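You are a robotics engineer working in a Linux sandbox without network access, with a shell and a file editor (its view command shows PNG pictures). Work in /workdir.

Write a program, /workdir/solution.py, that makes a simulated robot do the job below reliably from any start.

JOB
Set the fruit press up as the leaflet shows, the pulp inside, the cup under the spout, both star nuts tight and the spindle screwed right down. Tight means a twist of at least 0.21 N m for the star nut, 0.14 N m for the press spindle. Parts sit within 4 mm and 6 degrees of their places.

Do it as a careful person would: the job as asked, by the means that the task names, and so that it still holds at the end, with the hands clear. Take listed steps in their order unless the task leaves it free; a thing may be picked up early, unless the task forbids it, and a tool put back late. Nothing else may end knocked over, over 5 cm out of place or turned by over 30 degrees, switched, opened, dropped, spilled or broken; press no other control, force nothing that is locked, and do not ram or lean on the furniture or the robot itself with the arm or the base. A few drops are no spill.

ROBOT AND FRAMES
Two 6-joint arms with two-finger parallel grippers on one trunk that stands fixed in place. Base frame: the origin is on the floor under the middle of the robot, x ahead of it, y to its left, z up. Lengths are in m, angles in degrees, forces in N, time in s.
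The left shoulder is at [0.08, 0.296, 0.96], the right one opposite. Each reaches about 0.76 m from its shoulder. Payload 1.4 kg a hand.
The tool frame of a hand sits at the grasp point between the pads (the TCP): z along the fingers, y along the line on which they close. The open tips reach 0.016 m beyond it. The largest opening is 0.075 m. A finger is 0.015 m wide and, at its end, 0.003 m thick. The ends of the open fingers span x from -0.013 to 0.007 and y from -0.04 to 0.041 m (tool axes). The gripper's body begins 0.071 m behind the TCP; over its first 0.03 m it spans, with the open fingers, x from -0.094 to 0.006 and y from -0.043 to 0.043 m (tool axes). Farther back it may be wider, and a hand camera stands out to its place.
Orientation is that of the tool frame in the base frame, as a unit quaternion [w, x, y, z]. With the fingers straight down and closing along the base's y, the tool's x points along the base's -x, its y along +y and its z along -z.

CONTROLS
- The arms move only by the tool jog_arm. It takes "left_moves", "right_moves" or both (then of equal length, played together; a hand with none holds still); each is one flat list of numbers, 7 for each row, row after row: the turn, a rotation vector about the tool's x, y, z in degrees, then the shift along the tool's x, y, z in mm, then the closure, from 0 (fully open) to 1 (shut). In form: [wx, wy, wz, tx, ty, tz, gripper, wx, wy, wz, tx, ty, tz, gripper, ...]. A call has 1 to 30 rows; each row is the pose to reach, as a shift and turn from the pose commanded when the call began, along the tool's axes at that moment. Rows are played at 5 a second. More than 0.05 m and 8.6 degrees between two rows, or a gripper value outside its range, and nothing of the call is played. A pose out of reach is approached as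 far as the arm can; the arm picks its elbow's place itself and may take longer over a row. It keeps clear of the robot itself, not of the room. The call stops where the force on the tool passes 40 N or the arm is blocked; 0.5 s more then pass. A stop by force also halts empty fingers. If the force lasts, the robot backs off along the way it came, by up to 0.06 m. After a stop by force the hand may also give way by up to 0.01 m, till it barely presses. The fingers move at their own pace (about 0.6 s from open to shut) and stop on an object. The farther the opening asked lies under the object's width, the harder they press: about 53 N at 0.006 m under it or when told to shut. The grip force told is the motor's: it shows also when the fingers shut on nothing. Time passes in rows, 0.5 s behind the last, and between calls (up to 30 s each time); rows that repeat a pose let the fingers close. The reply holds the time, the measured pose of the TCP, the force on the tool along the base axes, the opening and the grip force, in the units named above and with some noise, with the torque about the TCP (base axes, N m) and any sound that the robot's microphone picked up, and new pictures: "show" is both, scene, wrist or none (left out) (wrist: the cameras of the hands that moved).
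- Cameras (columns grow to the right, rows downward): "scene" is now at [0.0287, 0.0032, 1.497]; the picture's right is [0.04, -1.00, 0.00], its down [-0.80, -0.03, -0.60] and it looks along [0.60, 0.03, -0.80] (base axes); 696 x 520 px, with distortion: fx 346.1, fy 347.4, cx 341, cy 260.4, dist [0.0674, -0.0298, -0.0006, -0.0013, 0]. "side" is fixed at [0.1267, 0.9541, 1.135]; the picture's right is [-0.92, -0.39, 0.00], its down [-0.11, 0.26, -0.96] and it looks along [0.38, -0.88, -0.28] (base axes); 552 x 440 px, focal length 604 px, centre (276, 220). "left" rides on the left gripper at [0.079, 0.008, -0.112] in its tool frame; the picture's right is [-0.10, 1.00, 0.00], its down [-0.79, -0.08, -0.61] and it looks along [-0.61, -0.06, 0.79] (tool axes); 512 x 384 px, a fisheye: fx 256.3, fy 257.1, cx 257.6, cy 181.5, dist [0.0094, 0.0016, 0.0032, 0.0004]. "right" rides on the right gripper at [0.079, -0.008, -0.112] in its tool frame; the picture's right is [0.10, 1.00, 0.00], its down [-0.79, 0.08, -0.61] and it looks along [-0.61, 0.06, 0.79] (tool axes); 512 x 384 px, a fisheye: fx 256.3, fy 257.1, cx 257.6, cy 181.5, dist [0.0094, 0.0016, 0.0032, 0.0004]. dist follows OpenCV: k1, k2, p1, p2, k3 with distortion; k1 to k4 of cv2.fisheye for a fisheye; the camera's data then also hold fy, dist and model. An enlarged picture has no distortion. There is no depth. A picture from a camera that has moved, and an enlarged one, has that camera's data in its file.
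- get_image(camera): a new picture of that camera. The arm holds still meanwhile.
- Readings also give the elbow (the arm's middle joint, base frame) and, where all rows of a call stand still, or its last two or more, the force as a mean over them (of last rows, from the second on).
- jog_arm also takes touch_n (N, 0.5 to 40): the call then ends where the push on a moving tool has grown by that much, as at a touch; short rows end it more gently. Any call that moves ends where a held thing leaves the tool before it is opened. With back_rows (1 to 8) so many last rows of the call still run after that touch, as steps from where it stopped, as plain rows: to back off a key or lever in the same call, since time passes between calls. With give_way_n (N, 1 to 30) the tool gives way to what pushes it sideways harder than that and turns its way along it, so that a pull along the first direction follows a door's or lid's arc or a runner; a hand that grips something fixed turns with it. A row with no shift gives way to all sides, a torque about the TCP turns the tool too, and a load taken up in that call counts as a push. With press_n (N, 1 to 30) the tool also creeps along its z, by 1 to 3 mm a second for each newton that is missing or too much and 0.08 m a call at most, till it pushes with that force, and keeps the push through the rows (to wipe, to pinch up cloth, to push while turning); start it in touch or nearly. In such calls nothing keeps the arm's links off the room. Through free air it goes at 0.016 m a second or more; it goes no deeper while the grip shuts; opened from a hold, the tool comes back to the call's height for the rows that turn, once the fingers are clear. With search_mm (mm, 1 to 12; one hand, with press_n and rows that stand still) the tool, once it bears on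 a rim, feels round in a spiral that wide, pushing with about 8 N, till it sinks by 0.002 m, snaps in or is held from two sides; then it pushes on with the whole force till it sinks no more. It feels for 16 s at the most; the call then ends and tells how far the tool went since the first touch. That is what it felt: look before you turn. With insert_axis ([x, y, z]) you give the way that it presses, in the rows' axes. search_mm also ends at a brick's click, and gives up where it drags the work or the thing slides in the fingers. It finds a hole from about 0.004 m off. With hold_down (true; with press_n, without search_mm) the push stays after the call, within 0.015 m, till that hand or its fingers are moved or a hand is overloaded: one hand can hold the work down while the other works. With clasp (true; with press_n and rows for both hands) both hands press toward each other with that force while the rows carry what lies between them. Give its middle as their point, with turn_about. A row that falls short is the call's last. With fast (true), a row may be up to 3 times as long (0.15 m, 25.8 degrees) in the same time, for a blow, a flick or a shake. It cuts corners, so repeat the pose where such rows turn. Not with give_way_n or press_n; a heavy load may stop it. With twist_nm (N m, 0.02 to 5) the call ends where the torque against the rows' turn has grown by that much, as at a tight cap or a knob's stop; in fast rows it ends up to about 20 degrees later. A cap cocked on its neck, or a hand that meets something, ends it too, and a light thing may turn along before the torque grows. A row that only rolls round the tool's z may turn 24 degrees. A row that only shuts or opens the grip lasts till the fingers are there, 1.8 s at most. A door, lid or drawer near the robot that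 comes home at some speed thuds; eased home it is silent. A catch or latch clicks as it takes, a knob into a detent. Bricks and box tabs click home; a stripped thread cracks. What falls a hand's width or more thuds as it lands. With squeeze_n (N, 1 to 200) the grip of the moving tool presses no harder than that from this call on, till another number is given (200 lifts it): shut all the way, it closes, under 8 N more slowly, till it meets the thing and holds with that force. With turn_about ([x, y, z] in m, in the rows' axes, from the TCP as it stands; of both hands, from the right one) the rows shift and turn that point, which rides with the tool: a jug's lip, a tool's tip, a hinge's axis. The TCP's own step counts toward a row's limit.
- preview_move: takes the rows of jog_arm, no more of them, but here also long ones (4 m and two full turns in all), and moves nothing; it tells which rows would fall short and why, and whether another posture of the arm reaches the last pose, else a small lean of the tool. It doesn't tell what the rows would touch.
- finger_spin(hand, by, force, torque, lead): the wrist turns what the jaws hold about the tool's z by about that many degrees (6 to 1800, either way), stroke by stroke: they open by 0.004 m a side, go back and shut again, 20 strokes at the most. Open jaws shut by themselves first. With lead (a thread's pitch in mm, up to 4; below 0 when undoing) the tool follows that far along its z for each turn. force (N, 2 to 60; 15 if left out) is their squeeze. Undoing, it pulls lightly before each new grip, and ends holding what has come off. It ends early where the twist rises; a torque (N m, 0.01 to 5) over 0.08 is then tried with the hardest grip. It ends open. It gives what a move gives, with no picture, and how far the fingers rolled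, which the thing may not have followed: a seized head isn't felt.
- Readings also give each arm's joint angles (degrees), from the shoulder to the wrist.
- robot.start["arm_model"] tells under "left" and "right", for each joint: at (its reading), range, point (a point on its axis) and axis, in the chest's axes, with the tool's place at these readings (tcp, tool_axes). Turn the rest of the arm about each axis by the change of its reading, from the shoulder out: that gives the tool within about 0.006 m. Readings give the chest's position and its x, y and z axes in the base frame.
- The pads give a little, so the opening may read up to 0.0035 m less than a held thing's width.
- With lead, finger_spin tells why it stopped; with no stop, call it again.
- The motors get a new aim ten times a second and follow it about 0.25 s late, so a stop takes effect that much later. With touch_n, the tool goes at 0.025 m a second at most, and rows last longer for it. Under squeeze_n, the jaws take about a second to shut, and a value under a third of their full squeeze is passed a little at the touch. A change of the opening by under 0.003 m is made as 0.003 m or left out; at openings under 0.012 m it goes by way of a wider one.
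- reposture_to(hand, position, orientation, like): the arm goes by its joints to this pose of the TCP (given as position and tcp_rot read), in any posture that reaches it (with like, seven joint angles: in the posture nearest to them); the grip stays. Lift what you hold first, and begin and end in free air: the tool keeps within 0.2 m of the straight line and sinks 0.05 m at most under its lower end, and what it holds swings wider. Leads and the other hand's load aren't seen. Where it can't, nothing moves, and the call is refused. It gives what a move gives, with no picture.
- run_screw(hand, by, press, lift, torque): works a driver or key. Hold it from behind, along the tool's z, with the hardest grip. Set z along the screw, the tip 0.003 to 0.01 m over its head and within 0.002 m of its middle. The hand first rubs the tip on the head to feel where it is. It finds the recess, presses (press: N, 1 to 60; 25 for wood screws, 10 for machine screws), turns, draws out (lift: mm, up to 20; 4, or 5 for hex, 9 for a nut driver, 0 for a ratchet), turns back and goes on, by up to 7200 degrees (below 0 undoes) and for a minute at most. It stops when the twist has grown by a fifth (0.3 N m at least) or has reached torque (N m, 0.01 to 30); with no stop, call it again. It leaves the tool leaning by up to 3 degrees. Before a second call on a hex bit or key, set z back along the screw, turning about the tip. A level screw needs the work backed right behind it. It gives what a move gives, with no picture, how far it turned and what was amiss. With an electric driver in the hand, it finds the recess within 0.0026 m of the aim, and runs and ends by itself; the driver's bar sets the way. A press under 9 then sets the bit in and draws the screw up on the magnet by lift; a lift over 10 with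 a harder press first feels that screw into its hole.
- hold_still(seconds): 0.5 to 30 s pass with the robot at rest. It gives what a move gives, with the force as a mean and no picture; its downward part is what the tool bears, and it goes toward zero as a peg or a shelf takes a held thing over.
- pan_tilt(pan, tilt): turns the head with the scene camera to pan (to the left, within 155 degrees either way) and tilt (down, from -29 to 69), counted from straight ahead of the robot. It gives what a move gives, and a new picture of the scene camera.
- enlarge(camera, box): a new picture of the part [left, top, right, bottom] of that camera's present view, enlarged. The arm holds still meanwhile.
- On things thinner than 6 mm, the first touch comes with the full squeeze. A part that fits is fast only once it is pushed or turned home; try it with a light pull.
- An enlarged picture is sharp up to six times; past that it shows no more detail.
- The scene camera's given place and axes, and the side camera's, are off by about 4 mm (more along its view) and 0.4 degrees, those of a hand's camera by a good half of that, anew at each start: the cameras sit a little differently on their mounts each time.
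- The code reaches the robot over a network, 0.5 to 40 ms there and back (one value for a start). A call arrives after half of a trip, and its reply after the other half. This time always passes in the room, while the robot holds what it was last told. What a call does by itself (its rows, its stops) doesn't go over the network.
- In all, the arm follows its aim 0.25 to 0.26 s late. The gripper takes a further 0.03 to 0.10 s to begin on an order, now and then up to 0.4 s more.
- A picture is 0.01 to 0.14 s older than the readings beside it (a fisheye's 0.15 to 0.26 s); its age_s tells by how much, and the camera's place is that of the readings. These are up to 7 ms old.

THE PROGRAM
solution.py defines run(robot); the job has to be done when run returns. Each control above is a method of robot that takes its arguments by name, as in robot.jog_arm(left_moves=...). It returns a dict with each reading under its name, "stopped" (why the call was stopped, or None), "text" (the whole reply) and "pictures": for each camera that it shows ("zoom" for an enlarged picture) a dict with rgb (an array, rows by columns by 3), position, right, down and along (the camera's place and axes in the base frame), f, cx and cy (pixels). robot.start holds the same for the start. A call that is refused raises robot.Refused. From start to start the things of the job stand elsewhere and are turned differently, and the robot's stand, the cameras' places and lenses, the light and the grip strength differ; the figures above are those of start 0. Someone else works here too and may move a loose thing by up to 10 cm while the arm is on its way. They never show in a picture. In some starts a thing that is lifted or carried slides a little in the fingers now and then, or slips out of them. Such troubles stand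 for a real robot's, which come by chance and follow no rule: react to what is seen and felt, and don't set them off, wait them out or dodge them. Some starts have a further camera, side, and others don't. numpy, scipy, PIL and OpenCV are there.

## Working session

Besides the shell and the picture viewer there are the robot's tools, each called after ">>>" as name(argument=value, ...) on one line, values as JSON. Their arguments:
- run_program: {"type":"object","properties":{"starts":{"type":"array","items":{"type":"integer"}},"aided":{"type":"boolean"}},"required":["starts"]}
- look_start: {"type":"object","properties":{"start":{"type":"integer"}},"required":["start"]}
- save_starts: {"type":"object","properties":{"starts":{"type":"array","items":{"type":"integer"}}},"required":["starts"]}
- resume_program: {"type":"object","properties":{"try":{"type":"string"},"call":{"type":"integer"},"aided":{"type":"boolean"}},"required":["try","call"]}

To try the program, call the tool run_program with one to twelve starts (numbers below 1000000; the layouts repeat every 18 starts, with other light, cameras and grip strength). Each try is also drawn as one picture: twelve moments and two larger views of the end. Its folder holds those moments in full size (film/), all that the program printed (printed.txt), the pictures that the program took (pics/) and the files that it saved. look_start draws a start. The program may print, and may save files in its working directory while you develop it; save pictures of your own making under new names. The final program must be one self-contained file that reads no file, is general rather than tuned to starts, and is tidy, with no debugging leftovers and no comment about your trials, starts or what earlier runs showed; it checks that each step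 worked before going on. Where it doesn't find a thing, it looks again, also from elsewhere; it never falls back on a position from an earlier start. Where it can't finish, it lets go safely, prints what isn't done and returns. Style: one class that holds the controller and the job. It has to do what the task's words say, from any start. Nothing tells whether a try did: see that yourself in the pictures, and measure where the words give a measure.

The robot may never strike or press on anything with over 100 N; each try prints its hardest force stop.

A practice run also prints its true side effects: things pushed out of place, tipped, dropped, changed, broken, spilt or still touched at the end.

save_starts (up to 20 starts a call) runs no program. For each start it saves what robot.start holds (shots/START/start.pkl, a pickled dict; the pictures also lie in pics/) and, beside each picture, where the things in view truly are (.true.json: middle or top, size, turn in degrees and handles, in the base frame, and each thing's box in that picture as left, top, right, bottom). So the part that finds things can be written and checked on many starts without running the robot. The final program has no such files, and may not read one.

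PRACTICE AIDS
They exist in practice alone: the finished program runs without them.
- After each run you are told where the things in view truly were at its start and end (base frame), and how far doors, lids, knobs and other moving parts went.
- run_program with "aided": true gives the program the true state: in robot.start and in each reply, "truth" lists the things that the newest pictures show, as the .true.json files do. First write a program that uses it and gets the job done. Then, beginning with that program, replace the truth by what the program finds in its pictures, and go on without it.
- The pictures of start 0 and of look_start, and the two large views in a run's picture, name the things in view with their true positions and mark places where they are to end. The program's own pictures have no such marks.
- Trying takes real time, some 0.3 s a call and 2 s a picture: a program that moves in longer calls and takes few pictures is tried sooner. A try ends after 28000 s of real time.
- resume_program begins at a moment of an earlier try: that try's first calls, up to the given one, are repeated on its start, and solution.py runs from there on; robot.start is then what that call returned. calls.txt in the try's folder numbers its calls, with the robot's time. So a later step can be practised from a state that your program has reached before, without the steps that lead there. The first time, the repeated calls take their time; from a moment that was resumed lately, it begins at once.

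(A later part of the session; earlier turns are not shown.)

```bash
cd /workdir && cat src/d_pictures.py
```

```text
# ---------------------------------------------------------------- pictures
# A picture is the robot's dict with one more entry: "frame", the camera's calibrated place.

GRID = 0.004
GRAZING = 0.12
INDEPENDENT_EDGES = 30


def camera_frame(pic):
    R = np.array([pic["right"], pic["down"], pic["along"]], float).T
    return frame(pic["position"], Rotation.from_matrix(R).as_matrix())


def pixels(pic, P):
    C = apply(inv(pic["frame"]), P)
    z = np.maximum(C[..., 2], 1e-3)
    x, y = C[..., 0] / z, C[..., 1] / z
    k = pic.get("dist")
    if k is not None and pic.get("model") == "fisheye":
        r = np.hypot(x, y) + 1e-9
        t = np.arctan(r)
        s = t * (1 + k[0] * t ** 2 + k[1] * t ** 4 + k[2] * t ** 6 + k[3] * t ** 8) / r
        x, y = x * s, y * s
    elif k is not None:
        q = np.minimum(x * x + y * y, 2.5)
        s = 1 + k[0] * q + k[1] * q * q + k[4] * q ** 3
        x, y = x * s + 2 * k[2] * x * y + k[3] * (q + 2 * x * x), y * s + k[2] * (q + 2 * y * y) + 2 * k[3] * x * y
    return np.stack([pic["cx"] + pic["f"] * x, pic["cy"] + pic.get("fy", pic["f"]) * y], -1)


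def in_picture(pic, U, margin=3):
    h, w = pic["rgb"].shape[:2]
    return (U[..., 0] > margin) & (U[..., 0] < w - margin) & (U[..., 1] > margin) & (U[..., 1] < h - margin)


def sample(image, U):
    U = U.astype(np.float32) - 0.5
    return cv2.remap(image, U[..., 0], U[..., 1], cv2.INTER_LINEAR, borderMode=cv2.BORDER_REPLICATE)


def smoothed(pic, sigma):
    if ("smooth", sigma) not in pic:
        pic["smooth", sigma] = cv2.GaussianBlur(pic["rgb"].astype(np.float32), (0, 0), sigma)
    return pic["smooth", sigma]


def colours(pic):
    """Each pixel's colour class, judged against the bare table around it (which is LIGHT)."""
    if "colours" not in pic:
        rgb = smoothed(pic, 0.7) + 4
        small = cv2.resize(rgb, None, fx=0.125, fy=0.125, interpolation=cv2.INTER_AREA)
        level = small.min(2)
        size = int(np.clip(0.018 * pic["f"] / (pic["frame"][2, 3] - 0.6), 11, 61)) | 1
        closed = cv2.morphologyEx(level, cv2.MORPH_CLOSE, np.ones((size, size), np.uint8))
        bare = (level > 0.6 * small.max(2)) & (level > 0.9 * closed) & (level > 0.4 * np.percentile(level, 90))
        weight = bare.astype(np.float32)[..., None] + 1e-6
        sums = [cv2.GaussianBlur(a, (0, 0), size / 5) + 1e-3 * a.mean((0, 1)) for a in (small * weight, weight.repeat(3, 2))]
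        r, g, b = cv2.split(rgb / cv2.resize(sums[0] / sums[1], rgb.shape[1::-1]))
        warm = r > 1.3 * b
        pic["colours"] = np.select([r > 1.9 * g, warm & (g > 1.32 * b), warm, np.maximum(r, b) < 0.47, (r < 0.86) | (b > 1.1 * r)],
                                   [RED, WOOD, BROWN, DARK, GREY], LIGHT).astype(np.uint8)
    return pic["colours"]


def colours_at(pic, P):
    """The colour classes at the points P; ANY outside the picture."""
    U = pixels(pic, P)
    seen = in_picture(pic, U, 1)
    U = np.where(seen[..., None], U, 0).astype(int)
    return np.where(seen, colours(pic)[U[..., 1], U[..., 0]], ANY)


def colour_match(pic, model, T, offsets=np.zeros((1, 3)), blockers=()):
    """How well the model's colours fit the picture at T, for each of the offsets: 1 at best. A hidden point counts half."""
    def likeness(colour, P, unseen):
        seen = unblocked(apply(T, P), pic["frame"][:3, 3], blockers)
        return np.where(seen, LIKENESS[colour, colours_at(pic, apply(T, P) + offsets[:, None])], unseen)

    hits = np.hstack([likeness(colour, P, 0.5) for colour, P in model["inside"]])
    return hits.mean(1) - 0.5 * likeness(model["inside"][0][0], model["outside"], 0.0).mean(1)


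def candidates(pic, model, rest, ground, others):
    """The frames where the model's colours fit best, for a thing that lies as rest does on one of the points ground.

    Colours tell little of the heading of a thing on its side, so it gets a candidate for each heading.
    """
    colour, anchor = model["inside"][0][0], apply(rest, model["inside"][0][1][0])
    ground = ground[LIKENESS[colour, colours_at(pic, ground + anchor[2] * UP)] > 0.45]
    ground = ground[unblocked(ground + anchor[2] * UP, pic["frame"][:3, 3], others)]
    period = model["period"] if lean(rest) < 1 else 360
    found, best = [], []
    for yaw in np.arange(0, period, 6 if model["radius"] > 0.1 else 10) if period else [0]:
        T = spun(2, yaw) @ frame(-anchor * [1, 1, 0]) @ rest
        score = colour_match(pic, model, T, ground)
        found += [(score[i], frame(ground[i]) @ T) for i in np.argsort(-score)[:12 if period else 400] if score[i] > 0.4]
    count, apart, turned = (5, 0.012, 0.3) if lean(rest) < 1 else (24, 0.04, 0.1)
    for score, T in sorted(found, key=lambda f: -f[0]):
        if len(best) < count and all(norm((T - B)[:3] @ np.r_[model["inside"][0][1][0], 1]) > apart or norm(rotvec(inv(B) @ T)) > turned for B in best):
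            best.append(T)
    return best


def unblocked(P, eye, blockers):
    """Which of the points P are hidden from eye by none of the blockers (solids, frame, skin)."""
    keep = np.ones(len(P), bool)
    for solids, B, skin in blockers:
        keep[keep] = ~hidden(solids, apply(inv(B), P[keep]), apply(inv(B), eye), skin)
    return keep


def facing_edges(pic, model, T):
    """The edges of the model at T that would show if nothing else were there.

    A face seen at a grazing angle mirrors its surroundings, so it counts as out of view.
    """
    eye = apply(inv(T), pic["frame"][:3, 3])
    E = edges_from(model, eye)
    view = unit(eye - E[:, :3])
    along, first, second = ((view * E[:, k:k + 3]).sum(1) for k in (3, 10, 13))
    E = E[(((first > GRAZING) != (second > GRAZING)) | ~E[:, 10:].any(1)) & (np.abs(along) < 0.97)]
    return E[~hidden(model["solids"], E[:, :3] + 2 * MM * (E[:, 10:13] + E[:, 13:16]), eye)]


def in_view(pic, E, T, blockers):
    E = E[in_picture(pic, pixels(pic, apply(T, E[:, :3])))]
    return E[unblocked(apply(T, E[:, :3]), pic["frame"][:3, 3], blockers)]


def edge_geometry(pic, E, T):
    """Pixels, picture normals, and how far each edge moves along its normal for a nudge of T."""
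    P = apply(T, E[:, :3])
    U = pixels(pic, P)
    G = np.stack([(pixels(pic, P + 1e-5 * e) - U) * 1e5 for e in np.eye(3)], -1)
    t = unit(np.einsum("nij,nj->ni", G, E[:, 3:6] @ T[:3, :3].T))
    n = np.c_[-t[:, 1], t[:, 0]]
    n *= np.where(np.einsum("ni,nij,nj->n", n, G, E[:, 6:9] @ T[:3, :3].T) < 0, -1.0, 1.0)[:, None]
    G = np.einsum("ni,nij->nj", n, G)
    return U, n, np.c_[G, np.cross(P - T[:3, 3], G)]


def contrast(E, inner, outer):
    """How strongly each pair of colours (edge, place, colour) on the two sides speaks for its edge.

    Wood may be lit or in shade, so any step also counts for it as far as it leads to a yellower colour. The edges
    within the red press count for its own tints alone.
    """
    tint, step, level = E[:, 9].astype(int)[:, None], inner - outer, (inner + outer) / 2
    yellowing = (level[..., 2] * step[..., 1] - level[..., 1] * step[..., 2]) / (level[..., 1] + level[..., 2] + 30) ** 2
    step = step / (level.max(2, keepdims=True) + 40)
    size, toward = 0.58 * np.linalg.norm(step, axis=2), (step * TINTS[tint]).sum(2)
    red = [(c[..., 0] > 1.5 * c[..., 1] + 8) & (c[..., 2] > 0.8 * c[..., 1]) for c in (inner, outer)]
    foreign = red[0] & np.isin(tint, (ANY, WOOD, DARK, GREY)) & (red[1] | (tint != ANY))
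    return np.select([foreign, np.isin(tint, (ANY, SHADE)), tint == WOOD], [0, size, np.maximum(toward, np.minimum(size, 10 * yellowing))], toward)


def likely_frames(pic, model, prior, covariance, blockers, random, count):
    """Of many frames drawn around prior, those at which the model's edges meet the most contrast."""
    E = in_view(pic, facing_edges(pic, model, prior), prior, blockers)
    if len(E) < 12:
        return []
    E = E[::1 + len(E) // 160]
    n, P = edge_geometry(pic, E, prior)[1], apply(prior, E[:, :3])
    X = random.multivariate_normal(np.zeros(6), 1.5 * covariance, 900)
    moves = X[:, :3] + np.cross(X[:, 3:], (P - prior[:3, 3])[:, None])
    U = pixels(pic, P[:, None] + moves)
    width = float(np.clip(round(0.12 * np.einsum("ni,nsi->ns", n, U).std(1).mean()), 1, 6))
    a, b = (sample(smoothed(pic, 0.7 * width), U + s * width * n[:, None]) for s in (1, -1))
    score = np.sqrt(contrast(E, a, b).clip(0, 0.15)).mean(0)
    best = []
    for i in np.argsort(-score)[:100]:
        if len(best) < count and all(np.abs(U[:, i] - U[:, k]).mean() > 1.5 * width for k in best):
            best.append(i)
    return [nudged(prior, X[i]) for i in best]


def find_edges(pic, E, U, n, reach):
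    """Offset of the likeliest edge within reach pixels along each normal, and its strength (0 where there is none)."""
    stride = 1.0 if reach < 9 else 2.0 if reach < 24 else 3.0
    s = np.arange(-math.ceil(reach / stride) - 2, math.ceil(reach / stride) + 3) * stride
    image, t = smoothed(pic, 0.7 * stride), np.c_[-n[:, 1], n[:, 0]]
    V = sum(sample(image, (U + t * w * stride)[:, None] + n[:, None] * s[None, :, None]) for w in (-1.5, 0, 1.5)) / 3
    g = contrast(E, V[:, 2:], V[:, :-2])
    a, b, c, s = g[:, :-2], g[:, 1:-1], g[:, 2:], s[2:-2]
    merit = np.where((b >= a) & (b > c) & (b > 0.025), np.sqrt(b.clip(0, 0.35)) * np.exp(-0.8 * (s / reach) ** 2), 0)
    i, k = np.arange(len(E)), merit.argmax(1)
    a, b, c, found = a[i, k], b[i, k], c[i, k], merit[i, k] > 0
    return np.where(found, s[k] + stride * 0.5 * (a - c) / np.minimum(a - 2 * b + c, -1e-9), 0), np.where(found, b, 0)


def fit_edges(pic, model, prior, covariance, blockers=(), start=None, reach=0.008):
    """Fits the model's edges to the picture, from start and searching reach metres wide at first.

    Gives the frame, the share of the edges in view that were met there, the merit (the share of all edges, with
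    those out of view counted half), and the information that the edges hold on the frame's nudge.
    """
    T = prior if start is None else start
    scale = pic["f"] / norm(T[:3, 3] - pic["frame"][:3, 3])
    finest = max(2.0, model["rough"] * scale)
    stiffness = np.linalg.inv(covariance)
    for step, width in enumerate([*np.geomspace(max(min(reach * scale, 45), finest), finest, 7), finest]):
        if step % 2 == 0:
            facing = facing_edges(pic, model, T)
            E = in_view(pic, facing, T, blockers)
        if len(E) < 12:
            return {"frame": prior, "share": 0.0, "merit": 0.0, "information": np.zeros((6, 6))}
        U, n, J = edge_geometry(pic, E, T)
        d, strength = find_edges(pic, E, U, n, width)
        x, pull = np.zeros(6), stiffness @ gap_to(prior, T)
        for _ in range(4):
            w = np.sqrt(strength.clip(0, 0.2) / 0.2) / (1 + ((d - J @ x) / (0.3 * width)) ** 2) / (0.5 * width) ** 2
            w *= min(1.0, INDEPENDENT_EDGES / len(E)) * (width / finest) ** 2
            H = J.T @ (J * w[:, None])
            x = np.linalg.solve(H + stiffness, J.T @ (w * d) - pull)
        T = nudged(T, x)
    share = float(np.mean((np.abs(d - J @ x) < 0.6 * finest) & (strength > 0)))
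    return {"frame": T, "share": share, "merit": 0.5 + (share - 0.5) * len(E) / len(facing), "information": H}


def quality(fit):
    return (fit["share"] + 2 * fit["merit"]) / 3 if fit["share"] > 0.5 else fit["share"]


def best_fit(pic, model, prior, covariance, blockers, random):
    """Fits the model from prior and, unless that meets nearly all its edges, from other likely frames."""
    width = math.sqrt(np.trace(covariance[:3, :3]))
    fits = [fit_edges(pic, model, prior, covariance, blockers, reach=min(0.015, 0.001 + width))]
    for start in likely_frames(pic, model, prior, covariance, blockers, random, 5) if fits[0]["share"] < 0.88 else ():
        fits.append(fit_edges(pic, model, prior, covariance, blockers, start, 0.001 + 0.25 * width))
    gaps = np.array([gap_to(prior, fit["frame"]) for fit in fits])
    return fits[np.argmax([quality(fit) for fit in fits] - 0.0035 * (gaps * np.linalg.solve(covariance, gaps.T).T).sum(1))]


def measured(pic, model, prior, covariance, blockers, random):
    """Fits a thing that is about at prior to the picture; the fit also tells what doubt is left.

    Its size in the picture tells its distance no better than the model is true.
    """
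    ray = np.r_[prior[:3, 3] - pic["frame"][:3, 3], 0, 0, 0] * 0.6 * model["rough"] / model["radius"]
    wide = covariance + np.outer(ray, ray) + doubt(0, (0, 0, 8 * (len(model["phases"]) > 1)), prior)
    fits = {a: best_fit(pic, model, prior @ spun(2, a), wide, blockers, random) for a in model["phases"]}
    phase = max(fits, key=lambda a: quality(fits[a]))
    fit, gain = fits[phase], covariance @ np.linalg.inv(wide)
    left = covariance - gain @ covariance + gain @ np.linalg.inv(np.linalg.inv(wide) + fit["information"]) @ gain.T
    return dict(fit, frame=nudged(prior, gain @ gap_to(prior, fit["frame"] @ spun(2, -phase))), doubt=(left + left.T) / 2)


def patches_on(pic, height, classes, least):
    """A level grid of points, and the outlines (in grid steps) of the patches of these colours at least so wide on it."""
    X, Y = np.meshgrid(np.arange(0.16, 1.1, GRID), np.arange(-0.9, 0.9, GRID), indexing="ij")
    P = np.stack([X, Y, np.full(X.shape, height)], -1)
    size = round(least / GRID)
    mask = cv2.morphologyEx(np.isin(colours_at(pic, P), classes).astype(np.uint8), cv2.MORPH_OPEN, np.ones((size, size), np.uint8))
    return P, cv2.findContours(mask, cv2.RETR_EXTERNAL, cv2.CHAIN_APPROX_SIMPLE)[0]


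def table_top(pic, height):
    """A grid of points on the table: within the common outline of the large bare patches in the picture."""
    P, patches = patches_on(pic, height, [LIGHT], 0.036)
    large = [c for c in patches if cv2.contourArea(c) * GRID ** 2 > 0.06]
    inside = np.ones(P.shape[:2], np.uint8)
    if large:
        inside = cv2.fillConvexPoly(0 * inside, cv2.convexHull(np.vstack(large)), 1)
    return P[inside > 0]


def leaflet_shape(pic, base, blockers):
    """The standing leaflet as an obstacle: the room over the reddish drawings that show beyond the base."""
    P, patches = patches_on(pic, base[2, 3], [RED, BROWN], 0.008)
    spots = [P[c[:, 0, 1], c[:, 0, 0]] for c in patches if cv2.contourArea(c) * GRID ** 2 < 0.01]
    spots = [s for s in spots if s[:, 0].min() > base[0, 3] + 0.15 and np.abs(s[:, 1] - base[1, 3]).max() < 0.4
             and unblocked(s.mean(0)[None], pic["frame"][:3, 3], blockers)[0]]
    if len(spots) < 3:
        return shape(radius=2000)
    grown = (np.vstack(spots)[:, None] + around(0.04, 0))[..., :2].reshape(-1, 2) / MM
    corners = cv2.boxPoints(cv2.minAreaRect(grown.astype(np.float32)))
    return shape(solids=[prism(sorted(corners, key=lambda c: heading(c - corners.mean(0))), 0, 300)], radius=2000)


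def find_thing(pic, model, rests, ground, others, blockers, random):
    """Searches the picture for a thing that lies in one of the ways rests; gives (score, frame) for each likely place."""
    def on_table(T):
        return doubt((5, 5, 0.5), (0.3, 0.3, 6), lever=(T[:3, 3] - apply(T, model["inside"][0][1][0])) * [1, 1, 0])

    def scored(fit):
        return quality(fit) + colour_match(pic, model, fit["frame"], blockers=blockers)[0], fit["frame"]

    guesses = [guess for rest in rests for guess in candidates(pic, model, rest, ground, others)]
    found = sorted((scored(fit_edges(pic, model, T, on_table(T), blockers, reach=0.006)) for T in guesses), key=lambda f: -f[0])
    return found + [scored(measured(pic, model, T, on_table(T), blockers, random)) for score, T in found[:6] if score > 0.8 and lean(T) > 45]
```

```bash
cd /workdir && cat tmp/refit.py tmp/crop.py tmp/stat5.py; grep -n -E "CHOOSE nut|SITS nut|PRINT" runs/024_start3[345]/log.txt | head -70
```

```text
import sys,glob,re,pickle; sys.path.insert(0,'/workdir')
import os; os.environ['OPENBLAS_NUM_THREADS']='1'
from press import *
from multiprocessing import Pool
cv2.setNumThreads(1)
W=eval(sys.argv[2]) if len(sys.argv)>2 else (0.6,1.2,0.8)
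def one(f):
    out=[]; cur=None
    for l in open(f):
        m=re.search(r'CHOOSE (\w+) -> (\w+) (\w+) tilt (\d+) w ([\d.]+) drop ([\d.]+)',l)
        if m: cur=None
        if m and m[1].startswith('stave'): cur=dict(n=l[1:l.index(' ')],name=m[1],h=m[3][0]+m[4]+('e' if m[5]=='24' else ''),N=[],E=[],M=[],G=[]); out.append(cur)
        m=re.search(r'measure stave\d+ ([\d.]+)/([\d.]+) (.*)',l)
        if cur and m: cur['M'].append((l[1:l.index(' ')],quality(dict(share=float(m[1]),merit=float(m[2]))),np.array(m[3].split(),float)*spread(1,1)))
        if cur and 'held ' in l:
            M=[m for m in cur['M'] if m[0]==l[1:l.index(' ')]] or [(0,0,np.zeros(6))]; cur['G'].append(M[-1][2] if M[-1][1]>M[0][1]+.1 else M[0][2])
            cur['N'].append(int(l[1:l.index(' ')])); t=re.search(r'TRUTH \w+ (\S+) (\S+) (\S+) tilt',l); cur['E'].append([float(x) for x in t.groups()] if t else None)
    R=[]
    for c in out:
        if len(c['N'])<3 or not c['E'][2] or not all(glob.glob(f[:-7]+'fit/%04d_stave*.pkl'%n) for n in c['N'][:3]): continue
        sh=[]
        for i,n in enumerate(c['N'][:3]):
            pic,tag,model,(prior,cov),T0,bl=pickle.load(open(glob.glob(f[:-7]+'fit/%04d_stave*.pkl'%n)[0],'rb')); T0=nudged(prior,c['G'][i]); tool=bl[-1][1]; ax=np.kron(np.eye(2),tool[:3,:3])
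            if i==0: grip=inv(tool)@prior; slip=lambda mm,w: doubt(mm,w,lever=grip[:3,3]-PAD*MM); P=slip((1.5,1,1.5),W)
            fit=measured(pic,SHAPES['stave'],tool@grip,ax@P@ax.T,bl,np.random.default_rng(0)); sh.append(fit['share'])
            grip=inv(tool)@fit['frame']; P=ax.T@fit['doubt']@ax+slip(.25,np.array(W)*.2)
        k=0 if c['h'][-1]=='e' else 1; n=grip[:3,k]*np.sign(grip[1,k]); T=fit['frame']
        u=unit((T0[:3,3]-pic['frame'][:3,3])*[1,1,0]); d=(apply(T,[0,0,.045])-apply(T0,[0,0,.045]))/MM
        R.append((c['h'][0]+'fe'[1-k],f[18:25]+':'+c['n'],*np.degrees(n[[0,2]]),*(np.array(c['E'][2])+[d@u,d@np.cross(UP,u),d[2]]),*sh,*c['E'][2]))
    return R
if __name__=='__main__':
    R=sum(Pool(2).map(one,sorted(glob.glob(f'/workdir/runs/{sys.argv[1]}_*/log.txt'))),[])
    np.set_printoptions(precision=2,suppress=True,linewidth=200)
    print('      nx nz | along across up | shares | old')
    for k in ('lf','rf','le','re'):
        A=np.array([r[2:] for r in R if r[0]==k]); print(k,len(A),A.mean(0),'\n   sd',A.std(0))
    print([(r[1],r[0],np.round(r[2:10],1).tolist()) for r in R if abs(r[4])>2 or abs(r[6])>2])
import os,sys,glob,pickle; sys.path.insert(0,'/workdir')
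from press import *
def seen_edges(pic,m,T,bl): return in_view(pic,facing_edges(pic,m,T),T,bl)
# crop.py size ncols marks run:n:tag ...
def get(spec):
    r,n,tag=spec.split(':'); return pickle.load(open(glob.glob(f'/workdir/runs/*{r}/fit/{int(n):04d}_{tag}*.pkl')[0],'rb'))
def tile(pic,model,T,bl,S,marks=True,text=''):
    U=pixels(pic,apply(T,edges_from(model,apply(inv(T),pic['frame'][:3,3]))[:,:3])); c=(U.min(0)+U.max(0))/2; w=(U.max(0)-U.min(0)).max()*float(os.environ.get("W",1.35)); k=S/w
    im=cv2.warpAffine(pic['rgb'][:,:,::-1],np.array([[k,0,S/2-k*(c[0]-.5)-.5],[0,k,S/2-k*(c[1]-.5)-.5]]),(S,S),flags=cv2.INTER_CUBIC)
    im=(255*(im/255.)**.7).astype(np.uint8)
    if marks:
        for u in (pixels(pic,apply(T,seen_edges(pic,model,T,bl)[:,:3]))-c)*k+S/2-.5: cv2.circle(im,(int(u[0]*8),int(u[1]*8)),7,(0,255,0),-1,cv2.LINE_AA,3)
    cv2.putText(im,text,(3,14),0,.45,(0,0,255),1); return im
def mont(ims,nc):
    S=ims[0].shape[0]; g=np.zeros((S*-(-len(ims)//nc),S*nc,3),np.uint8)
    for k,i in enumerate(ims): g[k//nc*S:k//nc*S+S,k%nc*S:k%nc*S+S]=i
    cv2.imwrite('/workdir/tmp/m.png',g)
if __name__=='__main__':
    S,nc,marks=map(int,sys.argv[1:4]); ims=[]
    for spec in sys.argv[4:]:
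        pic,tag,model,prior,T,bl=get(spec); ims.append(tile(pic,model,T,bl,S,marks,spec))
    mont(ims,nc)
import sys,re,glob
run,kind=sys.argv[1:3]
for d in sorted(glob.glob(f'/workdir/runs/{run}_start*')):
    L=open(d+'/log.txt').read().split('\n'); cur=None
    for l in L:
        if 'CHOOSE' in l:
            if cur: print(cur)
            cur=d[-2:]+' '+' '.join(l.split()[3:10]) if kind in l else None; held=False
        elif cur:
            if ' held ' in l: held=True
            m=re.search(r'glide (\S+) (\S+) (\S+) err (\S+) (\S+) (\S+)',l)
            if m and held and -14<float(m[3])<-1 and abs(float(m[1]))+abs(float(m[2]))<4: cur+=f' {m[6]}'
            if 'seen_inside' in l: cur+='('+l.split()[-1][0]+')'
            if 'SITS' in l: print(cur,'|',' '.join(l.split()[4:8])); cur=None
            elif 'PRINT' in l: cur+=' !'
runs/024_start33/log.txt:481:[435 842s] CHOOSE nut0 -> seat right tilt 48 w 29 drop 0 via (0, 0, 25) effort 1.0 at 514.0 -157.0
runs/024_start33/log.txt:505:[454 875s] SITS nut0 True 0.3 0.7 0.2 target
runs/024_start33/log.txt:577:[584 1142s] CHOOSE nut1 -> seat left tilt 48 w 29 drop 0 via (0, 0, 25) effort 1.1 at 379.8 185.5
runs/024_start33/log.txt:624:[625 1207s] SITS nut1 False 0.3 1.2 0.7 target
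runs/024_start33/log.txt:625:PRINT Trying again: the nut1 is not seen in its place. 
runs/024_start33/log.txt:638:[641 1225s] CHOOSE nut1 -> seat left tilt 48 w 29 drop 0 via (0, 0, 25) effort 1.5 at 536.2 117.7
runs/024_start33/log.txt:640:PRINT Trying again: the nut1 is not where it was. 
runs/024_start33/log.txt:646:[650 1238s] CHOOSE nut1 -> seat left tilt 48 w 29 drop 0 via (0, 0, 25) effort 1.6 at 535.8 119.4
runs/024_start33/log.txt:683:[678 1282s] SITS nut1 False -1.2 -2.0 3.8 target
runs/024_start33/log.txt:684:PRINT Trying again: the nut1 is not seen in its place. 
runs/024_start33/log.txt:746:PRINT Trying again: no grip takes the nut1 to its place. 
runs/024_start33/log.txt:748:PRINT Trying again: no grip takes the nut1 to its place. 
runs/024_start33/log.txt:750:PRINT Trying again: no grip takes the nut1 to its place. 
runs/024_start33/log.txt:752:PRINT Trying again: no grip takes the nut1 to its place. 
runs/024_start33/log.txt:754:PRINT Trying again: no grip takes the nut1 to its place. 
runs/024_start33/log.txt:755:PRINT Stopped: too many attempts have failed. Not done: the second star nut, the spindle, the cup. 
runs/024_start34/log.txt:430:[383 757s] CHOOSE nut0 -> seat right tilt 36 w 29 drop 0 via (0, 0, 25) effort 0.8 at 348.8 -114.5
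runs/024_start34/log.txt:469:[413 804s] SITS nut0 False 0.2 -0.1 0.0 target
runs/024_start34/log.txt:470:PRINT Trying again: the nut0 is not seen in its place. 
runs/024_start34/log.txt:490:[435 841s] CHOOSE nut0 -> seat right tilt 48 w 29 drop 0 via (0, 0, 25) effort 0.9 at 638.0 -205.3
runs/024_start34/log.txt:492:PRINT Trying again: the nut0 is not where it was. 
runs/024_start34/log.txt:559:PRINT Trying again: the nut0 is not to be found. 
runs/024_start34/log.txt:626:PRINT Trying again: the nut0 is not to be found. 
runs/024_start34/log.txt:693:PRINT Trying again: the nut0 is not to be found. 
runs/024_start34/log.txt:760:PRINT Trying again: the nut0 is not to be found. 
runs/024_start34/log.txt:827:PRINT Trying again: the nut0 is not to be found. 
runs/024_start34/log.txt:894:PRINT Trying again: the nut0 is not to be found. 
runs/024_start34/log.txt:895:PRINT Stopped: too many attempts have failed. Not done: the first star nut, the second star nut, the spindle, the cup. 
runs/024_start35/log.txt:198:PRINT Trying again: the stave4 does not go in. 
runs/024_start35/log.txt:280:PRINT Trying again: the press is not where it was. 
runs/024_start35/log.txt:544:[495 927s] CHOOSE nut0 -> seat right tilt 18 w 29 drop 0 via (0, 0, 25) effort 0.6 at 265.7 -51.5
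runs/024_start35/log.txt:564:[514 957s] SITS nut0 True 0.2 0.4 0.0 target
runs/024_start35/log.txt:573:PRINT Trying again: the press is not where it was. 
runs/024_start35/log.txt:616:[602 1180s] CHOOSE nut1 -> seat left tilt 42 w 29 drop 0 via (0, 0, 25) effort 0.8 at 239.9 -149.6
runs/024_start35/log.txt:640:[622 1216s] SITS nut1 True 0.1 -0.6 0.4 target
runs/024_start35/log.txt:758:PRINT Trying again: the press is not where it was. 
runs/024_start35/log.txt:774:PRINT Trying again: the press is not where it was. 
runs/024_start35/log.txt:788:PRINT Trying again: the press is not where it was. 
runs/024_start35/log.txt:801:PRINT Trying again: the press is not where it was. 
runs/024_start35/log.txt:816:PRINT Trying again: the press is not where it was. 
runs/024_start35/log.txt:832:PRINT Trying again: the press is not where it was. 
runs/024_start35/log.txt:888:PRINT The press is set up. 
```

```bash
cd /workdir && cat src/b_shapes.py | sed -n 1,158p
```

```text
# ---------------------------------------------------------------- shapes (drawn in mm)

ANY, LIGHT, RED, DARK, WOOD, BROWN, GREY, SHADE = range(8)
TINTS = np.array([[0, 0, 0], [.6, .2, .2], [1, -.5, -.5], [-.33, -.33, -.33], [.1, .9, -1], [-.2, -.4, -.4], [-.5, -.3, -.1],
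                  [0, 0, 0]], np.float32)
# How far a colour seen (column) stands for the colour expected (row).
LIKENESS = np.eye(7)
LIKENESS[BROWN, [WOOD, DARK]], LIKENESS[WOOD, BROWN], LIKENESS[DARK, GREY], LIKENESS[GREY, DARK] = 0.6, 0.5, 0.3, 0.3


def edge_rows(P, tangent, side, tint, faces=None):
    """Edge samples: place, tangent, the side with more of the tint, the tint, and two face normals.

    An edge with face normals counts only where it is an outline, with just one of the two faces in view.
    """
    columns = (np.asarray(P) * MM, tangent, side, [tint]) + (faces or (np.zeros(3), np.zeros(3)))
    return np.hstack([np.broadcast_to(c, (len(P), np.shape(c)[-1])) for c in columns])


def line(a, b, side, tint, faces=None, step=4.0):
    a, b = np.array(a, float), np.array(b, float)
    n = max(2, round(norm(b - a) / step))
    return edge_rows(a + (b - a) * ((np.arange(n) + 0.5) / n)[:, None], unit(b - a), unit(side), tint, faces)


def sides(corners, z):
    """Ends and outward normal of each side of a level polygon whose corners run anticlockwise."""
    C = np.c_[np.array(corners, float), np.full(len(corners), z)]
    return [(a, b, np.cross(unit(b - a), UP)) for a, b in zip(C, np.roll(C, -1, 0))]


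def outline(corners, z, tint, inward=1, trim=1.5):
    return np.vstack([line(a + trim * unit(b - a), b - trim * unit(b - a), -inward * n, tint) for a, b, n in sides(corners, z)])


def slab(corners, z0, z1, tint, trim=1.5, step=4.0):
    """The outline edges of an upright prism."""
    out = []
    for z, cap in ((z0, -UP), (z1, UP)):
        out += [line(a + trim * unit(b - a), b - trim * unit(b - a), -n - cap, tint, (n, cap), step) for a, b, n in sides(corners, z)]
    walls = sides(corners, z0)
    if z1 - z0 > 4 * trim:
        out += [line(b + trim * UP, b + (z1 - z0 - trim) * UP, -n - m, tint, (n, m), step)
                for (_, b, n), (_, _, m) in zip(walls, walls[1:] + walls[:1])]
    return np.vstack(out)


def around(r, z, at=(0, 0), n=12):
    a = np.arange(n) * 2 * math.pi / n
    return np.c_[at[0] + r * np.cos(a), at[1] + r * np.sin(a), np.full(n, z)]


def circle(r, z, tint, side=(-1, 0), at=(0, 0), cap=0):
    """A level circle; side is (outward, upward). With cap it is a cylinder's upper (1) or lower (-1) outline."""
    n = int(np.clip(1.6 * r, 24, 90))
    out = around(1, 0, n=n)
    if cap:
        return edge_rows(around(r, z, at, n), np.cross(UP, out), -out - cap * UP, tint, (out, cap * UP))
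    return edge_rows(around(r, z, at, n), np.cross(UP, out), out * side[0] + UP * side[1], tint)


def oblong(x0, x1, y0, y1):
    return [(x0, y0), (x1, y0), (x1, y1), (x0, y1)]


def decagon(apothem):
    return around(apothem / math.cos(math.pi / 10), 0, n=10)[:, :2]


def points(xs, ys, zs):
    return np.array(list(itertools.product(xs, ys, zs)), float)


def tube(r, z0, z1, bore=0.0, at=(0, 0)):
    return "tube", np.array([at[0], at[1], bore, r, z0, z1]) * MM


def prism(corners, z0, z1):
    walls = [np.r_[n, n @ a * MM] for a, _, n in sides(corners, 0)]
    return "hull", np.vstack(walls + [[0, 0, 1, z1 * MM], [0, 0, -1, -z0 * MM]])


def shape(edges=(), barrels=(), solids=(), inside=(), outside=(), period=0, radius=0, rough=0.6, phases=(0,)):
    """A thing's model.

    barrels are upright cylinders (x, y, r, z0, z1, tint), whose outlines depend on the view; inside lists
    (colour, points) that the thing covers and outside points just clear of it; period is the turn after which it
    is the same to hold (0 if it is round), radius bounds it from its origin, rough tells how far it may miss the
    thing, and phases are the turns at which a fit has to begin if it is round but for its lobes.
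    """
    return {"edges": np.vstack([np.zeros((0, 16)), *edges]), "barrels": list(barrels), "solids": list(solids),
            "inside": [(c, np.vstack(P) * MM) for c, *P in inside], "outside": np.vstack([np.zeros((0, 3)), *outside]) * MM,
            "period": period, "radius": radius * MM, "rough": rough * MM, "phases": phases}


def joined(model, parts):
    """The model with the edges and solids of parts (model, frame) that sit level on it."""
    edges, solids = [model["edges"]], list(model["solids"])
    for part, T in parts:
        E = part["edges"].copy()
        for first in (0, 3, 6, 10, 13):
            E[:, first:first + 3] = E[:, first:first + 3] @ T[:3, :3].T + T[:3, 3] * (first == 0)
        edges.append(E)
        for kind, s in part["solids"]:
            if kind == "hull":
                solids.append((kind, np.c_[s[:, :3] @ T[:3, :3].T, s[:, 3] + s[:, :3] @ T[:3, :3].T @ T[:3, 3]]))
            else:
                solids.append((kind, np.r_[apply(T, [*s[:2], 0])[:2], s[2:4], s[4:] + T[2, 3]]))
    return dict(model, edges=np.vstack(edges), solids=solids)


def edges_from(model, eye):
    out = [model["edges"]]
    for x, y, r, z0, z1, tint in model["barrels"]:
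        d = eye[:2] / MM - (x, y)
        half = math.degrees(math.acos(min(1.0, r / max(norm(d), 1e-6))))
        for s in (1, -1):
            e = spun(2, heading(d) + s * half)[:3, 0]
            out.append(line(e * r + [x, y, z0], e * r + [x, y, z1], -e, tint, step=3))
    return np.vstack(out)


def hidden(solids, P, eye, skin=0.4 * MM):
    """Which of the points P lie behind one of the solids, each shrunk by skin, as seen from eye."""
    D = eye - P
    out = np.zeros(len(P), bool)
    for kind, s in solids:
        if kind == "hull":
            rate = D @ s[:, :3].T
            t = (s[:, 3] - skin - P @ s[:, :3].T) / np.where(np.abs(rate) < 1e-9, 1e-9, rate)
            enter = np.where(rate <= -1e-9, t, 0).max(1).clip(0)
            out |= enter < np.where(rate > -1e-9, t, 1).min(1).clip(None, 1)
        else:
            dz = np.where(np.abs(D[:, 2]) < 1e-9, 1e-9, D[:, 2])
            ta, tb = (s[4] + skin - P[:, 2]) / dz, (s[5] - skin - P[:, 2]) / dz
            t0, t1 = np.minimum(ta, tb).clip(0), np.maximum(ta, tb).clip(None, 1)
            q, d = P[:, :2] - s[:2], D[:, :2]
            tm = np.clip(-(q * d).sum(1) / ((d * d).sum(1) + 1e-12), t0, np.maximum(t0, t1))
            r0, r1, rm = (np.hypot(*(q + d * t[:, None]).T) for t in (t0, t1, tm))
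            out |= (t0 < t1) & (rm < s[3] - skin) & (np.maximum(r0, r1) > s[2] + skin)
    return out


def distance(solids, P):
    """Distance from the points P to the nearest of the solids, negative inside."""
    out = np.full(len(P), np.inf)
    for kind, s in solids:
        if kind == "hull":
            d = (P @ s[:, :3].T - s[:, 3]).max(1)
        else:
            r = np.hypot(P[:, 0] - s[0], P[:, 1] - s[1])
            across = np.maximum(r - s[3], s[2] - r) if s[2] else r - s[3]
            along = np.maximum(s[4] - P[:, 2], P[:, 2] - s[5])
            d = np.hypot(across.clip(0), along.clip(0)) + np.maximum(across, along).clip(None, 0)
        out = np.minimum(out, d)
    return out
```

```bash
cd /workdir && sed -n 577,690p runs/024_start33/log.txt | cut -c1-150; sed -n 430,492p runs/024_start34/log.txt | cut -c1-150
```

```text
[584 1142s] CHOOSE nut1 -> seat left tilt 48 w 29 drop 0 via (0, 0, 25) effort 1.1 at 379.8 185.5
[587 1152s]   measure nut1 0.74/0.74 -1.5 -2.3 -0.8 0.2 -0.1 0.0
[587 1152s]   looked 
[588 1154s]   glide 0.1 -3.0 -28.5 err -4.2 1.9 -3.1 0.2 0.7 0.1 F -3.0 3.9 3.1 
[589 1156s]   settle True 1 -4.3 1.9 -3.1 0.2 0.7 0.1 -> 0.7 -1.4 -0.7 0.1 -1.2 -0.3
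[590 1158s]   glide -0.6 1.4 -12.1 err -1.0 1.8 -0.9 0.4 0.2 -0.1 F -4.2 2.7 3.5 
[591 1159s]   settle True 1 -1.0 1.8 -0.9 0.4 0.2 -0.1 -> -0.4 0.1 -0.2 0.2 -0.5 0.1
[592 1161s]   close 1 gap 28.8 38.0
[595 1165s]   measure nut1 0.66/0.64 0.3 0.0 -0.1 1.3 -0.9 0.0
[595 1165s]   measure nut1 0.75/0.72 3.8 3.8 -2.4 -3.8 5.0 0.1
[595 1165s]   held 0.6 0.3 1.0 0.7 0.6 0.6 
[597 1170s]   base left True share 0.56 moved 0.7 0.1 0.7 -0.0 -0.0 -0.0 | base 0.3 -0.0 0.1 -0.0
[597 1170s]   measure nut1 0.57/0.56 0.5 -0.2 0.1 -0.0 -0.1 0.0
[597 1170s]   measure nut1 0.86/0.82 7.1 -2.8 -2.7 3.1 7.3 0.0
[597 1170s]   held 1.4 0.7 2.1 1.3 0.7 0.9 
[598 1172s]   glide -8.2 2.3 -18.2 err -1.1 -1.3 -0.1 -0.3 0.4 -0.3 F 11.1 -3.9 1.2 
[599 1172s]   base left True share 0.61 moved 0.2 0.4 -0.4 0.0 -0.0 0.0 | base 0.1 0.1 -0.0 0.0
[599 1172s]   measure nut1 0.92/0.86 1.3 -0.5 -0.4 0.2 0.2 0.0
[599 1172s]   held 1.0 0.7 1.5 1.3 0.7 0.9 
[604 1180s]   settle True 5 0.0 -2.1 -0.1 -0.1 0.5 -0.2 -> 0.3 -0.5 -0.7 0.2 0.5 0.1
[605 1182s]   glide -0.5 0.6 -8.5 err -0.1 -0.6 2.9 -0.2 -0.4 -0.3 F 8.5 -4.3 0.3 
[606 1182s]   measure base 0.64/0.57 0.5 0.5 -0.6 0.1 0.0 -0.1
[606 1182s]   measure nut1 0.92/0.86 0.2 -0.1 -0.0 0.1 -0.1 0.0
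[606 1182s]   seen_inside False
[607 1184s]   glide 0.1 0.4 6.3 err -0.6 1.6 -6.1 0.2 0.0 0.2 F -5.6 2.0 -3.9 
[608 1184s]   base left True share 0.63 moved 0.3 0.4 -0.3 0.0 -0.0 0.0 | base 0.2 0.2 -0.1 0.0
[608 1184s]   measure nut1 0.91/0.85 0.6 -0.3 0.2 0.0 -0.2 0.0
[608 1184s]   held 0.9 0.7 1.4 1.4 0.7 1.0 
[609 1186s]   settle True 1 -0.3 0.9 -5.6 0.2 -0.2 0.2 -> -0.1 -0.0 -0.8 -0.6 -0.4 0.6
[610 1188s]   glide 0.3 0.0 -8.0 err -0.3 -0.6 3.3 -0.1 -0.5 -0.2 F 0.6 -0.3 4.2 
[611 1188s]   measure base 0.62/0.56 -0.2 -0.3 -0.4 0.1 0.1 -0.1
[611 1188s]   measure nut1 0.94/0.88 0.1 -0.1 -0.4 0.1 0.1 0.0
[611 1188s]   seen_inside False
[613 1192s]   glide 0.5 0.4 -2.6 err -0.1 -0.1 3.0 -0.2 -0.5 -0.0 F -11.2 4.8 -0.7 
[614 1192s]   measure base 0.65/0.57 0.2 0.0 -0.5 0.1 -0.0 -0.0
[614 1192s]   measure nut1 0.91/0.85 0.2 -0.2 -0.1 0.0 -0.0 0.0
[614 1192s]   seen_inside False
[615 1194s]   glide -1.4 0.8 6.1 err -0.2 -0.6 -2.0 -0.0 -0.0 -0.1 F -1.0 0.0 -5.0 
[616 1194s]   base left True share 0.64 moved -0.1 -0.2 -0.1 0.0 0.0 -0.0 | base -0.0 -0.1 0.0 -0.0
[616 1194s]   measure nut1 0.92/0.86 0.5 -0.2 -0.1 0.0 0.1 -0.0
[616 1194s]   held 0.9 0.8 1.3 1.5 0.7 1.1 
[621 1202s]   settle True 5 0.4 -0.7 -2.0 -0.0 0.1 -0.1 -> -0.8 0.6 0.2 0.2 0.2 -0.2
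[622 1204s]   glide 0.7 -0.6 -9.3 err -1.5 1.1 -2.2 -0.0 0.2 0.0 F -0.6 -0.3 2.4 
[625 1207s]   base left True share 0.60 moved 0.1 0.1 -0.1 0.0 -0.0 -0.0 | base 0.0 0.0 0.0 -0.0
[625 1207s]   measure nut1 0.43/0.43 -0.2 -0.3 -0.4 -0.1 0.5 0.0
[625 1207s]   measure nut1 0.71/0.71 0.3 1.2 0.7 -1.8 7.1 -0.0
[625 1207s]   sight left nut1 True
[625 1207s] SITS nut1 False 0.3 1.2 0.7 target
PRINT Trying again: the nut1 is not seen in its place. 
[629 1216s]   base scene True share 0.72 moved -0.4 0.1 0.3 -0.0 0.0 -0.2 | base -0.2 0.1 0.1 -0.2
[631 1217s]   base scene True share 0.73 moved -0.1 -0.0 0.1 -0.0 0.0 -0.1 | base -0.0 0.0 0.0 -0.1
[632 1217s]   measure nut1 0.24/0.24 0.8 -1.3 2.0 0.3 0.1 -0.0
[632 1217s]   measure nut1 0.33/0.33 -0.2 9.3 10.6 -3.8 -2.5 -0.0
[632 1217s]   measure nut1 0.35/0.35 -4.9 10.3 -8.6 4.6 -4.5 0.0
[632 1217s]   sight scene nut1 False
[633 1217s]   measure nut1 0.00/0.00 0.0 0.0 0.0 -0.0 0.0 -0.0
[633 1217s]   measure nut1 0.01/0.01 0.7 0.2 2.3 -0.0 0.2 0.0
[633 1217s]   measure nut1 0.11/0.11 14.0 8.4 19.7 -2.9 1.5 -0.0
[633 1217s]   sight scene nut1 False
[641 1225s] inspect nut1 532.9 118.4 True 536.2 117.7 739.2
[641 1225s] FOUND nut1 536.2 117.7 739.2 lean 0
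[641 1225s] CHOOSE nut1 -> seat left tilt 48 w 29 drop 0 via (0, 0, 25) effort 1.5 at 536.2 117.7
[643 1229s]   measure nut1 0.44/0.44 -0.7 -0.0 -2.7 0.1 0.1 -0.0
PRINT Trying again: the nut1 is not where it was. 
[647 1236s]   base scene True share 0.74 moved -0.0 -0.0 0.0 -0.0 0.0 -0.0 | base -0.0 0.0 0.0 -0.0
[649 1238s]   base scene True share 0.74 moved -0.0 -0.0 0.0 -0.0 -0.0 -0.0 | base -0.0 0.0 0.0 -0.0
[650 1238s]   measure nut1 0.68/0.68 -0.4 1.6 -0.1 -0.3 0.2 -0.0
[650 1238s]   sight scene nut1 True
[650 1238s] FOUND nut1 535.8 119.4 739.1 lean 0
[650 1238s] CHOOSE nut1 -> seat left tilt 48 w 29 drop 0 via (0, 0, 25) effort 1.6 at 535.8 119.4
[652 1244s]   measure nut1 0.55/0.54 -0.1 0.8 -2.1 -0.0 0.0 -0.0
[652 1244s]   looked 
[653 1246s]   glide 2.1 -0.5 -29.3 err -0.9 -0.3 -0.2 0.1 0.1 -0.1 F -0.3 -0.7 3.7 
[654 1248s]   glide 0.9 0.3 -12.8 err 2.9 0.1 1.9 -0.1 -0.4 0.2 F -5.3 1.6 3.9 
[657 1252s]   settle True 3 3.0 0.2 2.0 -0.1 -0.4 0.2 -> 1.6 -0.1 1.1 -0.2 -0.0 0.0
[658 1254s]   close 1 gap 29.1 34.8
[661 1260s]   measure nut1 0.62/0.60 -1.1 0.8 -2.2 2.5 5.7 -0.0
[661 1260s]   measure nut1 0.59/0.57 -3.5 0.1 1.2 -2.4 -4.5 -0.3
[661 1260s]   held 0.8 0.9 1.1 0.7 0.6 0.6 
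[663 1263s]   base left True share 0.59 moved 0.2 0.0 -0.1 0.0 -0.0 0.1 | base 0.1 -0.1 0.0 0.0
[663 1263s]   measure nut1 0.61/0.59 -0.1 0.1 0.1 0.2 0.3 -0.0
[663 1263s]   measure nut1 0.76/0.73 -1.5 0.6 5.6 -0.1 -1.0 0.2
[663 1263s]   held 1.2 0.8 1.8 1.4 0.8 0.9 
[664 1265s]   glide 1.6 -2.1 -20.4 err -0.3 -0.4 -0.6 -0.1 -0.1 -0.1 F -2.9 0.9 2.2 
[665 1265s]   base left True share 0.62 moved -0.1 -0.1 -0.1 0.0 0.0 0.0 | base -0.0 -0.0 0.0 0.0
[665 1265s]   measure nut1 0.59/0.58 0.0 -0.0 -0.2 0.1 0.0 0.0
[665 1265s]   measure nut1 0.74/0.71 1.7 -0.9 -5.7 0.9 1.8 0.1
[665 1265s]   held 1.4 0.9 2.2 1.7 0.8 1.1 
[669 1272s]   settle True 4 1.5 -1.2 -6.1 0.8 1.7 -0.0 -> 0.2 -0.1 -1.1 0.9 1.7 0.1
[670 1274s]   glide -0.8 0.4 -8.2 err 0.1 -0.3 2.0 0.0 -0.1 -0.0 F 10.8 -4.5 1.5 
[671 1274s]   measure base 0.66/0.58 -0.1 -0.0 -0.5 0.1 0.1 0.0
[671 1274s]   measure nut1 0.82/0.78 -0.1 0.0 5.4 -0.4 -1.5 0.0
[671 1274s]   seen_inside False
[672 1276s]   glide -0.1 0.3 7.0 err 0.6 -0.2 -0.5 0.0 0.1 -0.0 F 0.0 -1.2 -3.6 
[673 1276s]   base left True share 0.64 moved 0.2 0.1 -0.0 0.0 -0.0 0.0 | base 0.1 0.0 0.0 0.0
[673 1276s]   measure nut1 0.64/0.62 0.4 0.0 0.4 0.3 0.2 0.0
[673 1276s]   measure nut1 0.71/0.68 3.2 -1.0 0.4 0.3 -0.1 0.2
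[673 1276s]   held 1.3 1.0 1.9 1.7 0.8 1.2 
[674 1278s]   glide -0.9 0.3 -8.9 err -0.1 -0.4 2.2 -0.0 -0.2 -0.1 F 10.7 -4.7 0.2 
[675 1278s]   measure base 0.68/0.59 -0.2 -0.1 -0.1 0.0 0.0 0.0
[675 1278s]   measure nut1 0.71/0.69 -0.1 -0.1 0.4 -0.1 -0.2 -0.0
[675 1278s]   seen_inside True
[678 1282s]   base left True share 0.58 moved 0.0 0.1 -0.2 0.0 0.0 0.0 | base 0.0 0.0 -0.0 0.0
[678 1282s]   measure nut1 0.43/0.43 0.1 -0.4 2.2 0.1 0.6 -0.0
[678 1282s]   measure nut1 0.61/0.61 -1.2 -2.0 3.8 -1.9 7.7 -0.0
[678 1282s]   sight left nut1 True
[678 1282s] SITS nut1 False -1.2 -2.0 3.8 target
PRINT Trying again: the nut1 is not seen in its place. 
[682 1291s]   base scene True share 0.73 moved -0.1 -0.0 0.0 -0.0 -0.0 -0.0 | base -0.1 0.0 0.0 -0.0
[684 1293s]   base scene True share 0.74 moved -0.0 -0.0 0.0 -0.0 -0.0 -0.0 | base -0.0 0.0 0.0 -0.0
[685 1293s]   measure nut1 0.21/0.21 0.7 -1.5 1.4 0.3 0.0 -0.0
[685 1293s]   measure nut1 0.34/0.34 -0.3 9.0 10.6 -3.4 -3.8 -0.0
[685 1293s]   measure nut1 0.42/0.42 4.8 0.9 10.6 -2.7 17.7 -0.0
[685 1293s]   sight scene nut1 False
[383 757s] CHOOSE nut0 -> seat right tilt 36 w 29 drop 0 via (0, 0, 25) effort 0.8 at 348.8 -114.5
[385 762s]   measure nut0 0.66/0.66 1.3 -1.9 -0.2 0.1 0.1 0.0
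[385 762s]   looked 
[386 764s]   glide 0.4 -2.7 -31.6 err -0.5 1.3 -0.4 -0.0 -0.1 0.3 F -0.4 1.5 3.5 
[387 766s]   glide 0.5 -1.3 -12.5 err 0.4 0.3 1.7 0.1 0.1 -0.3 F 0.3 1.4 4.1 
[388 768s]   settle True 1 0.4 0.3 1.7 0.1 0.1 -0.3 -> 0.1 0.4 0.6 -1.1 -0.2 -0.6
[389 769s]   close 1 gap 28.2 38.2
[392 773s]   measure nut0 0.69/0.64 -0.3 0.5 0.3 0.8 0.2 0.0
[392 773s]   measure nut0 0.72/0.66 -0.3 0.6 0.2 0.9 0.3 0.2
[392 773s]   held 0.6 0.3 1.0 0.6 0.6 0.7 
[394 778s]   base right True share 0.53 moved 0.3 0.1 -0.0 -0.0 -0.0 -0.0 | base 0.1 0.0 0.1 -0.0
[394 778s]   measure nut0 0.68/0.63 0.4 -0.0 0.0 0.0 0.1 -0.0
[394 778s]   measure nut0 0.81/0.75 2.5 0.5 -0.9 0.1 -0.2 0.0
[394 778s]   held 1.0 0.3 1.5 1.0 0.8 1.0 
[395 780s]   glide -3.8 0.9 -17.7 err 1.6 -0.7 2.5 0.1 -0.4 -0.5 F 6.1 0.5 1.1 
[396 780s]   base right True share 0.52 moved -0.2 0.6 -0.1 0.0 0.0 0.0 | base -0.0 0.2 -0.1 -0.0
[396 780s]   measure nut0 0.77/0.70 0.4 0.4 -0.2 -0.0 0.0 -0.0
[396 780s]   measure nut0 0.80/0.72 0.7 0.6 -0.3 0.1 -0.1 0.1
[396 780s]   held 0.8 0.3 1.2 0.9 0.7 1.1 
[399 786s]   settle True 3 2.2 -0.9 2.4 0.1 -0.4 -0.5 -> 0.4 0.1 1.6 0.1 -0.0 0.3
[400 788s]   glide -0.4 -0.0 -10.6 err 2.5 0.5 3.1 0.3 -0.5 -0.1 F 1.2 -0.5 4.2 
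[401 788s]   measure base 0.55/0.53 0.6 0.6 -0.9 -0.0 -0.1 0.0
[401 788s]   measure nut0 0.79/0.71 -0.1 0.1 0.1 0.3 -0.3 0.0
[401 788s]   seen_inside False
[402 790s]   glide -2.3 -0.4 6.0 err 3.2 0.6 4.8 0.3 -0.7 0.1 F 2.4 0.4 -2.0 
[403 790s]   base right True share 0.52 moved 0.2 -0.0 -0.2 -0.0 -0.0 -0.0 | base 0.1 -0.0 0.0 -0.0
[403 790s]   measure nut0 0.80/0.73 0.1 -0.2 0.1 0.2 -0.4 -0.0
[403 790s]   measure nut0 0.82/0.75 -0.0 -0.3 0.1 0.2 -0.4 -0.0
[403 790s]   held 0.7 0.3 1.1 0.9 0.8 1.2 
[408 798s]   settle True 5 3.2 0.5 5.0 0.5 -1.1 0.1 -> 0.1 -0.0 -1.6 0.4 0.3 -0.3
[409 800s]   glide -0.1 0.1 -7.4 err 2.0 0.9 2.3 0.0 -0.6 0.3 F 9.0 1.9 1.8 
[410 800s]   measure base 0.53/0.52 -0.1 0.7 -0.6 0.0 -0.0 0.0
[410 800s]   measure nut0 0.76/0.69 -0.2 0.3 -0.3 -0.1 0.1 -0.0
[410 800s]   seen_inside True
[413 804s]   base right True share 0.46 moved -0.2 0.2 -0.2 0.0 0.0 -0.0 | base -0.1 0.1 -0.0 -0.0
[413 804s]   measure nut0 0.30/0.30 -0.6 2.2 2.6 -0.4 -0.3 -0.0
[413 804s]   measure nut0 0.34/0.35 -1.1 6.2 4.5 -0.7 4.3 0.0
[413 804s]   measure nut0 0.48/0.48 0.9 3.9 2.2 -15.8 0.4 -0.1
[413 804s]   sight right nut0 False
[413 804s] SITS nut0 False 0.2 -0.1 0.0 target
PRINT Trying again: the nut0 is not seen in its place. 
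[417 813s]   base scene True share 0.68 moved 0.0 0.6 -0.4 0.0 -0.1 0.0 | base -0.6 0.6 -0.2 0.0
[419 814s]   base scene True share 0.69 moved 0.1 0.1 -0.1 0.0 -0.0 0.0 | base -0.2 0.0 -0.1 0.0
[420 814s]   measure nut0 0.24/0.24 0.7 1.6 0.5 -0.3 0.2 -0.0
[420 814s]   measure nut0 0.30/0.31 4.0 10.1 1.8 -3.5 3.5 -0.0
[420 814s]   measure nut0 0.28/0.29 1.6 5.1 -2.0 15.2 3.8 -0.0
[420 814s]   sight scene nut0 False
[421 814s]   measure nut0 0.00/0.00 0.0 0.0 0.0 -0.0 -0.0 0.0
[421 814s]   measure nut0 0.00/0.00 0.0 0.0 0.0 -0.0 -0.0 0.0
[421 814s]   measure nut0 0.00/0.00 0.0 0.0 0.0 -0.0 -0.0 0.0
[421 814s]   sight scene nut0 False
[429 822s] inspect nut0 740.2 -222.9 False 
[432 832s] inspect nut0 705.9 656.7 False 
[432 832s] inspect nut0 820.9 656.8 False 
[435 841s]   measure nut0 0.17/0.17 -0.2 -0.4 -0.1 0.1 0.0 0.0
[435 841s]   measure nut0 0.33/0.33 3.6 6.5 -1.3 -2.7 2.2 0.0
[435 841s]   measure nut0 0.42/0.43 5.5 6.1 -6.2 -8.3 3.6 0.6
[435 841s]   sight right nut0 False
[435 841s] inspect nut0 551.0 -172.7 True 638.0 -205.3 739.5
[435 841s] FOUND nut0 638.0 -205.3 739.5 lean 0
[435 841s] CHOOSE nut0 -> seat right tilt 48 w 29 drop 0 via (0, 0, 25) effort 0.9 at 638.0 -205.3
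[438 850s]   measure nut0 0.00/0.00 0.0 0.0 0.0 0.0 0.0 0.0
PRINT Trying again: the nut0 is not where it was. 
```

```bash
cd /workdir && W=1.7 timeout 100 python tmp/crop.py 330 4 0 024_start33:587:nut 024_start33:595:nut 024_start33:597:nut 024_start33:606:nut 024_start33:625:nut 024_start33:643:nut 024_start33:663:nut 024_start33:678:nut 024_start34:392:nut 024_start34:396:nut 024_start34:410:nut 024_start34:413:nut
```

```text
(no output)
```

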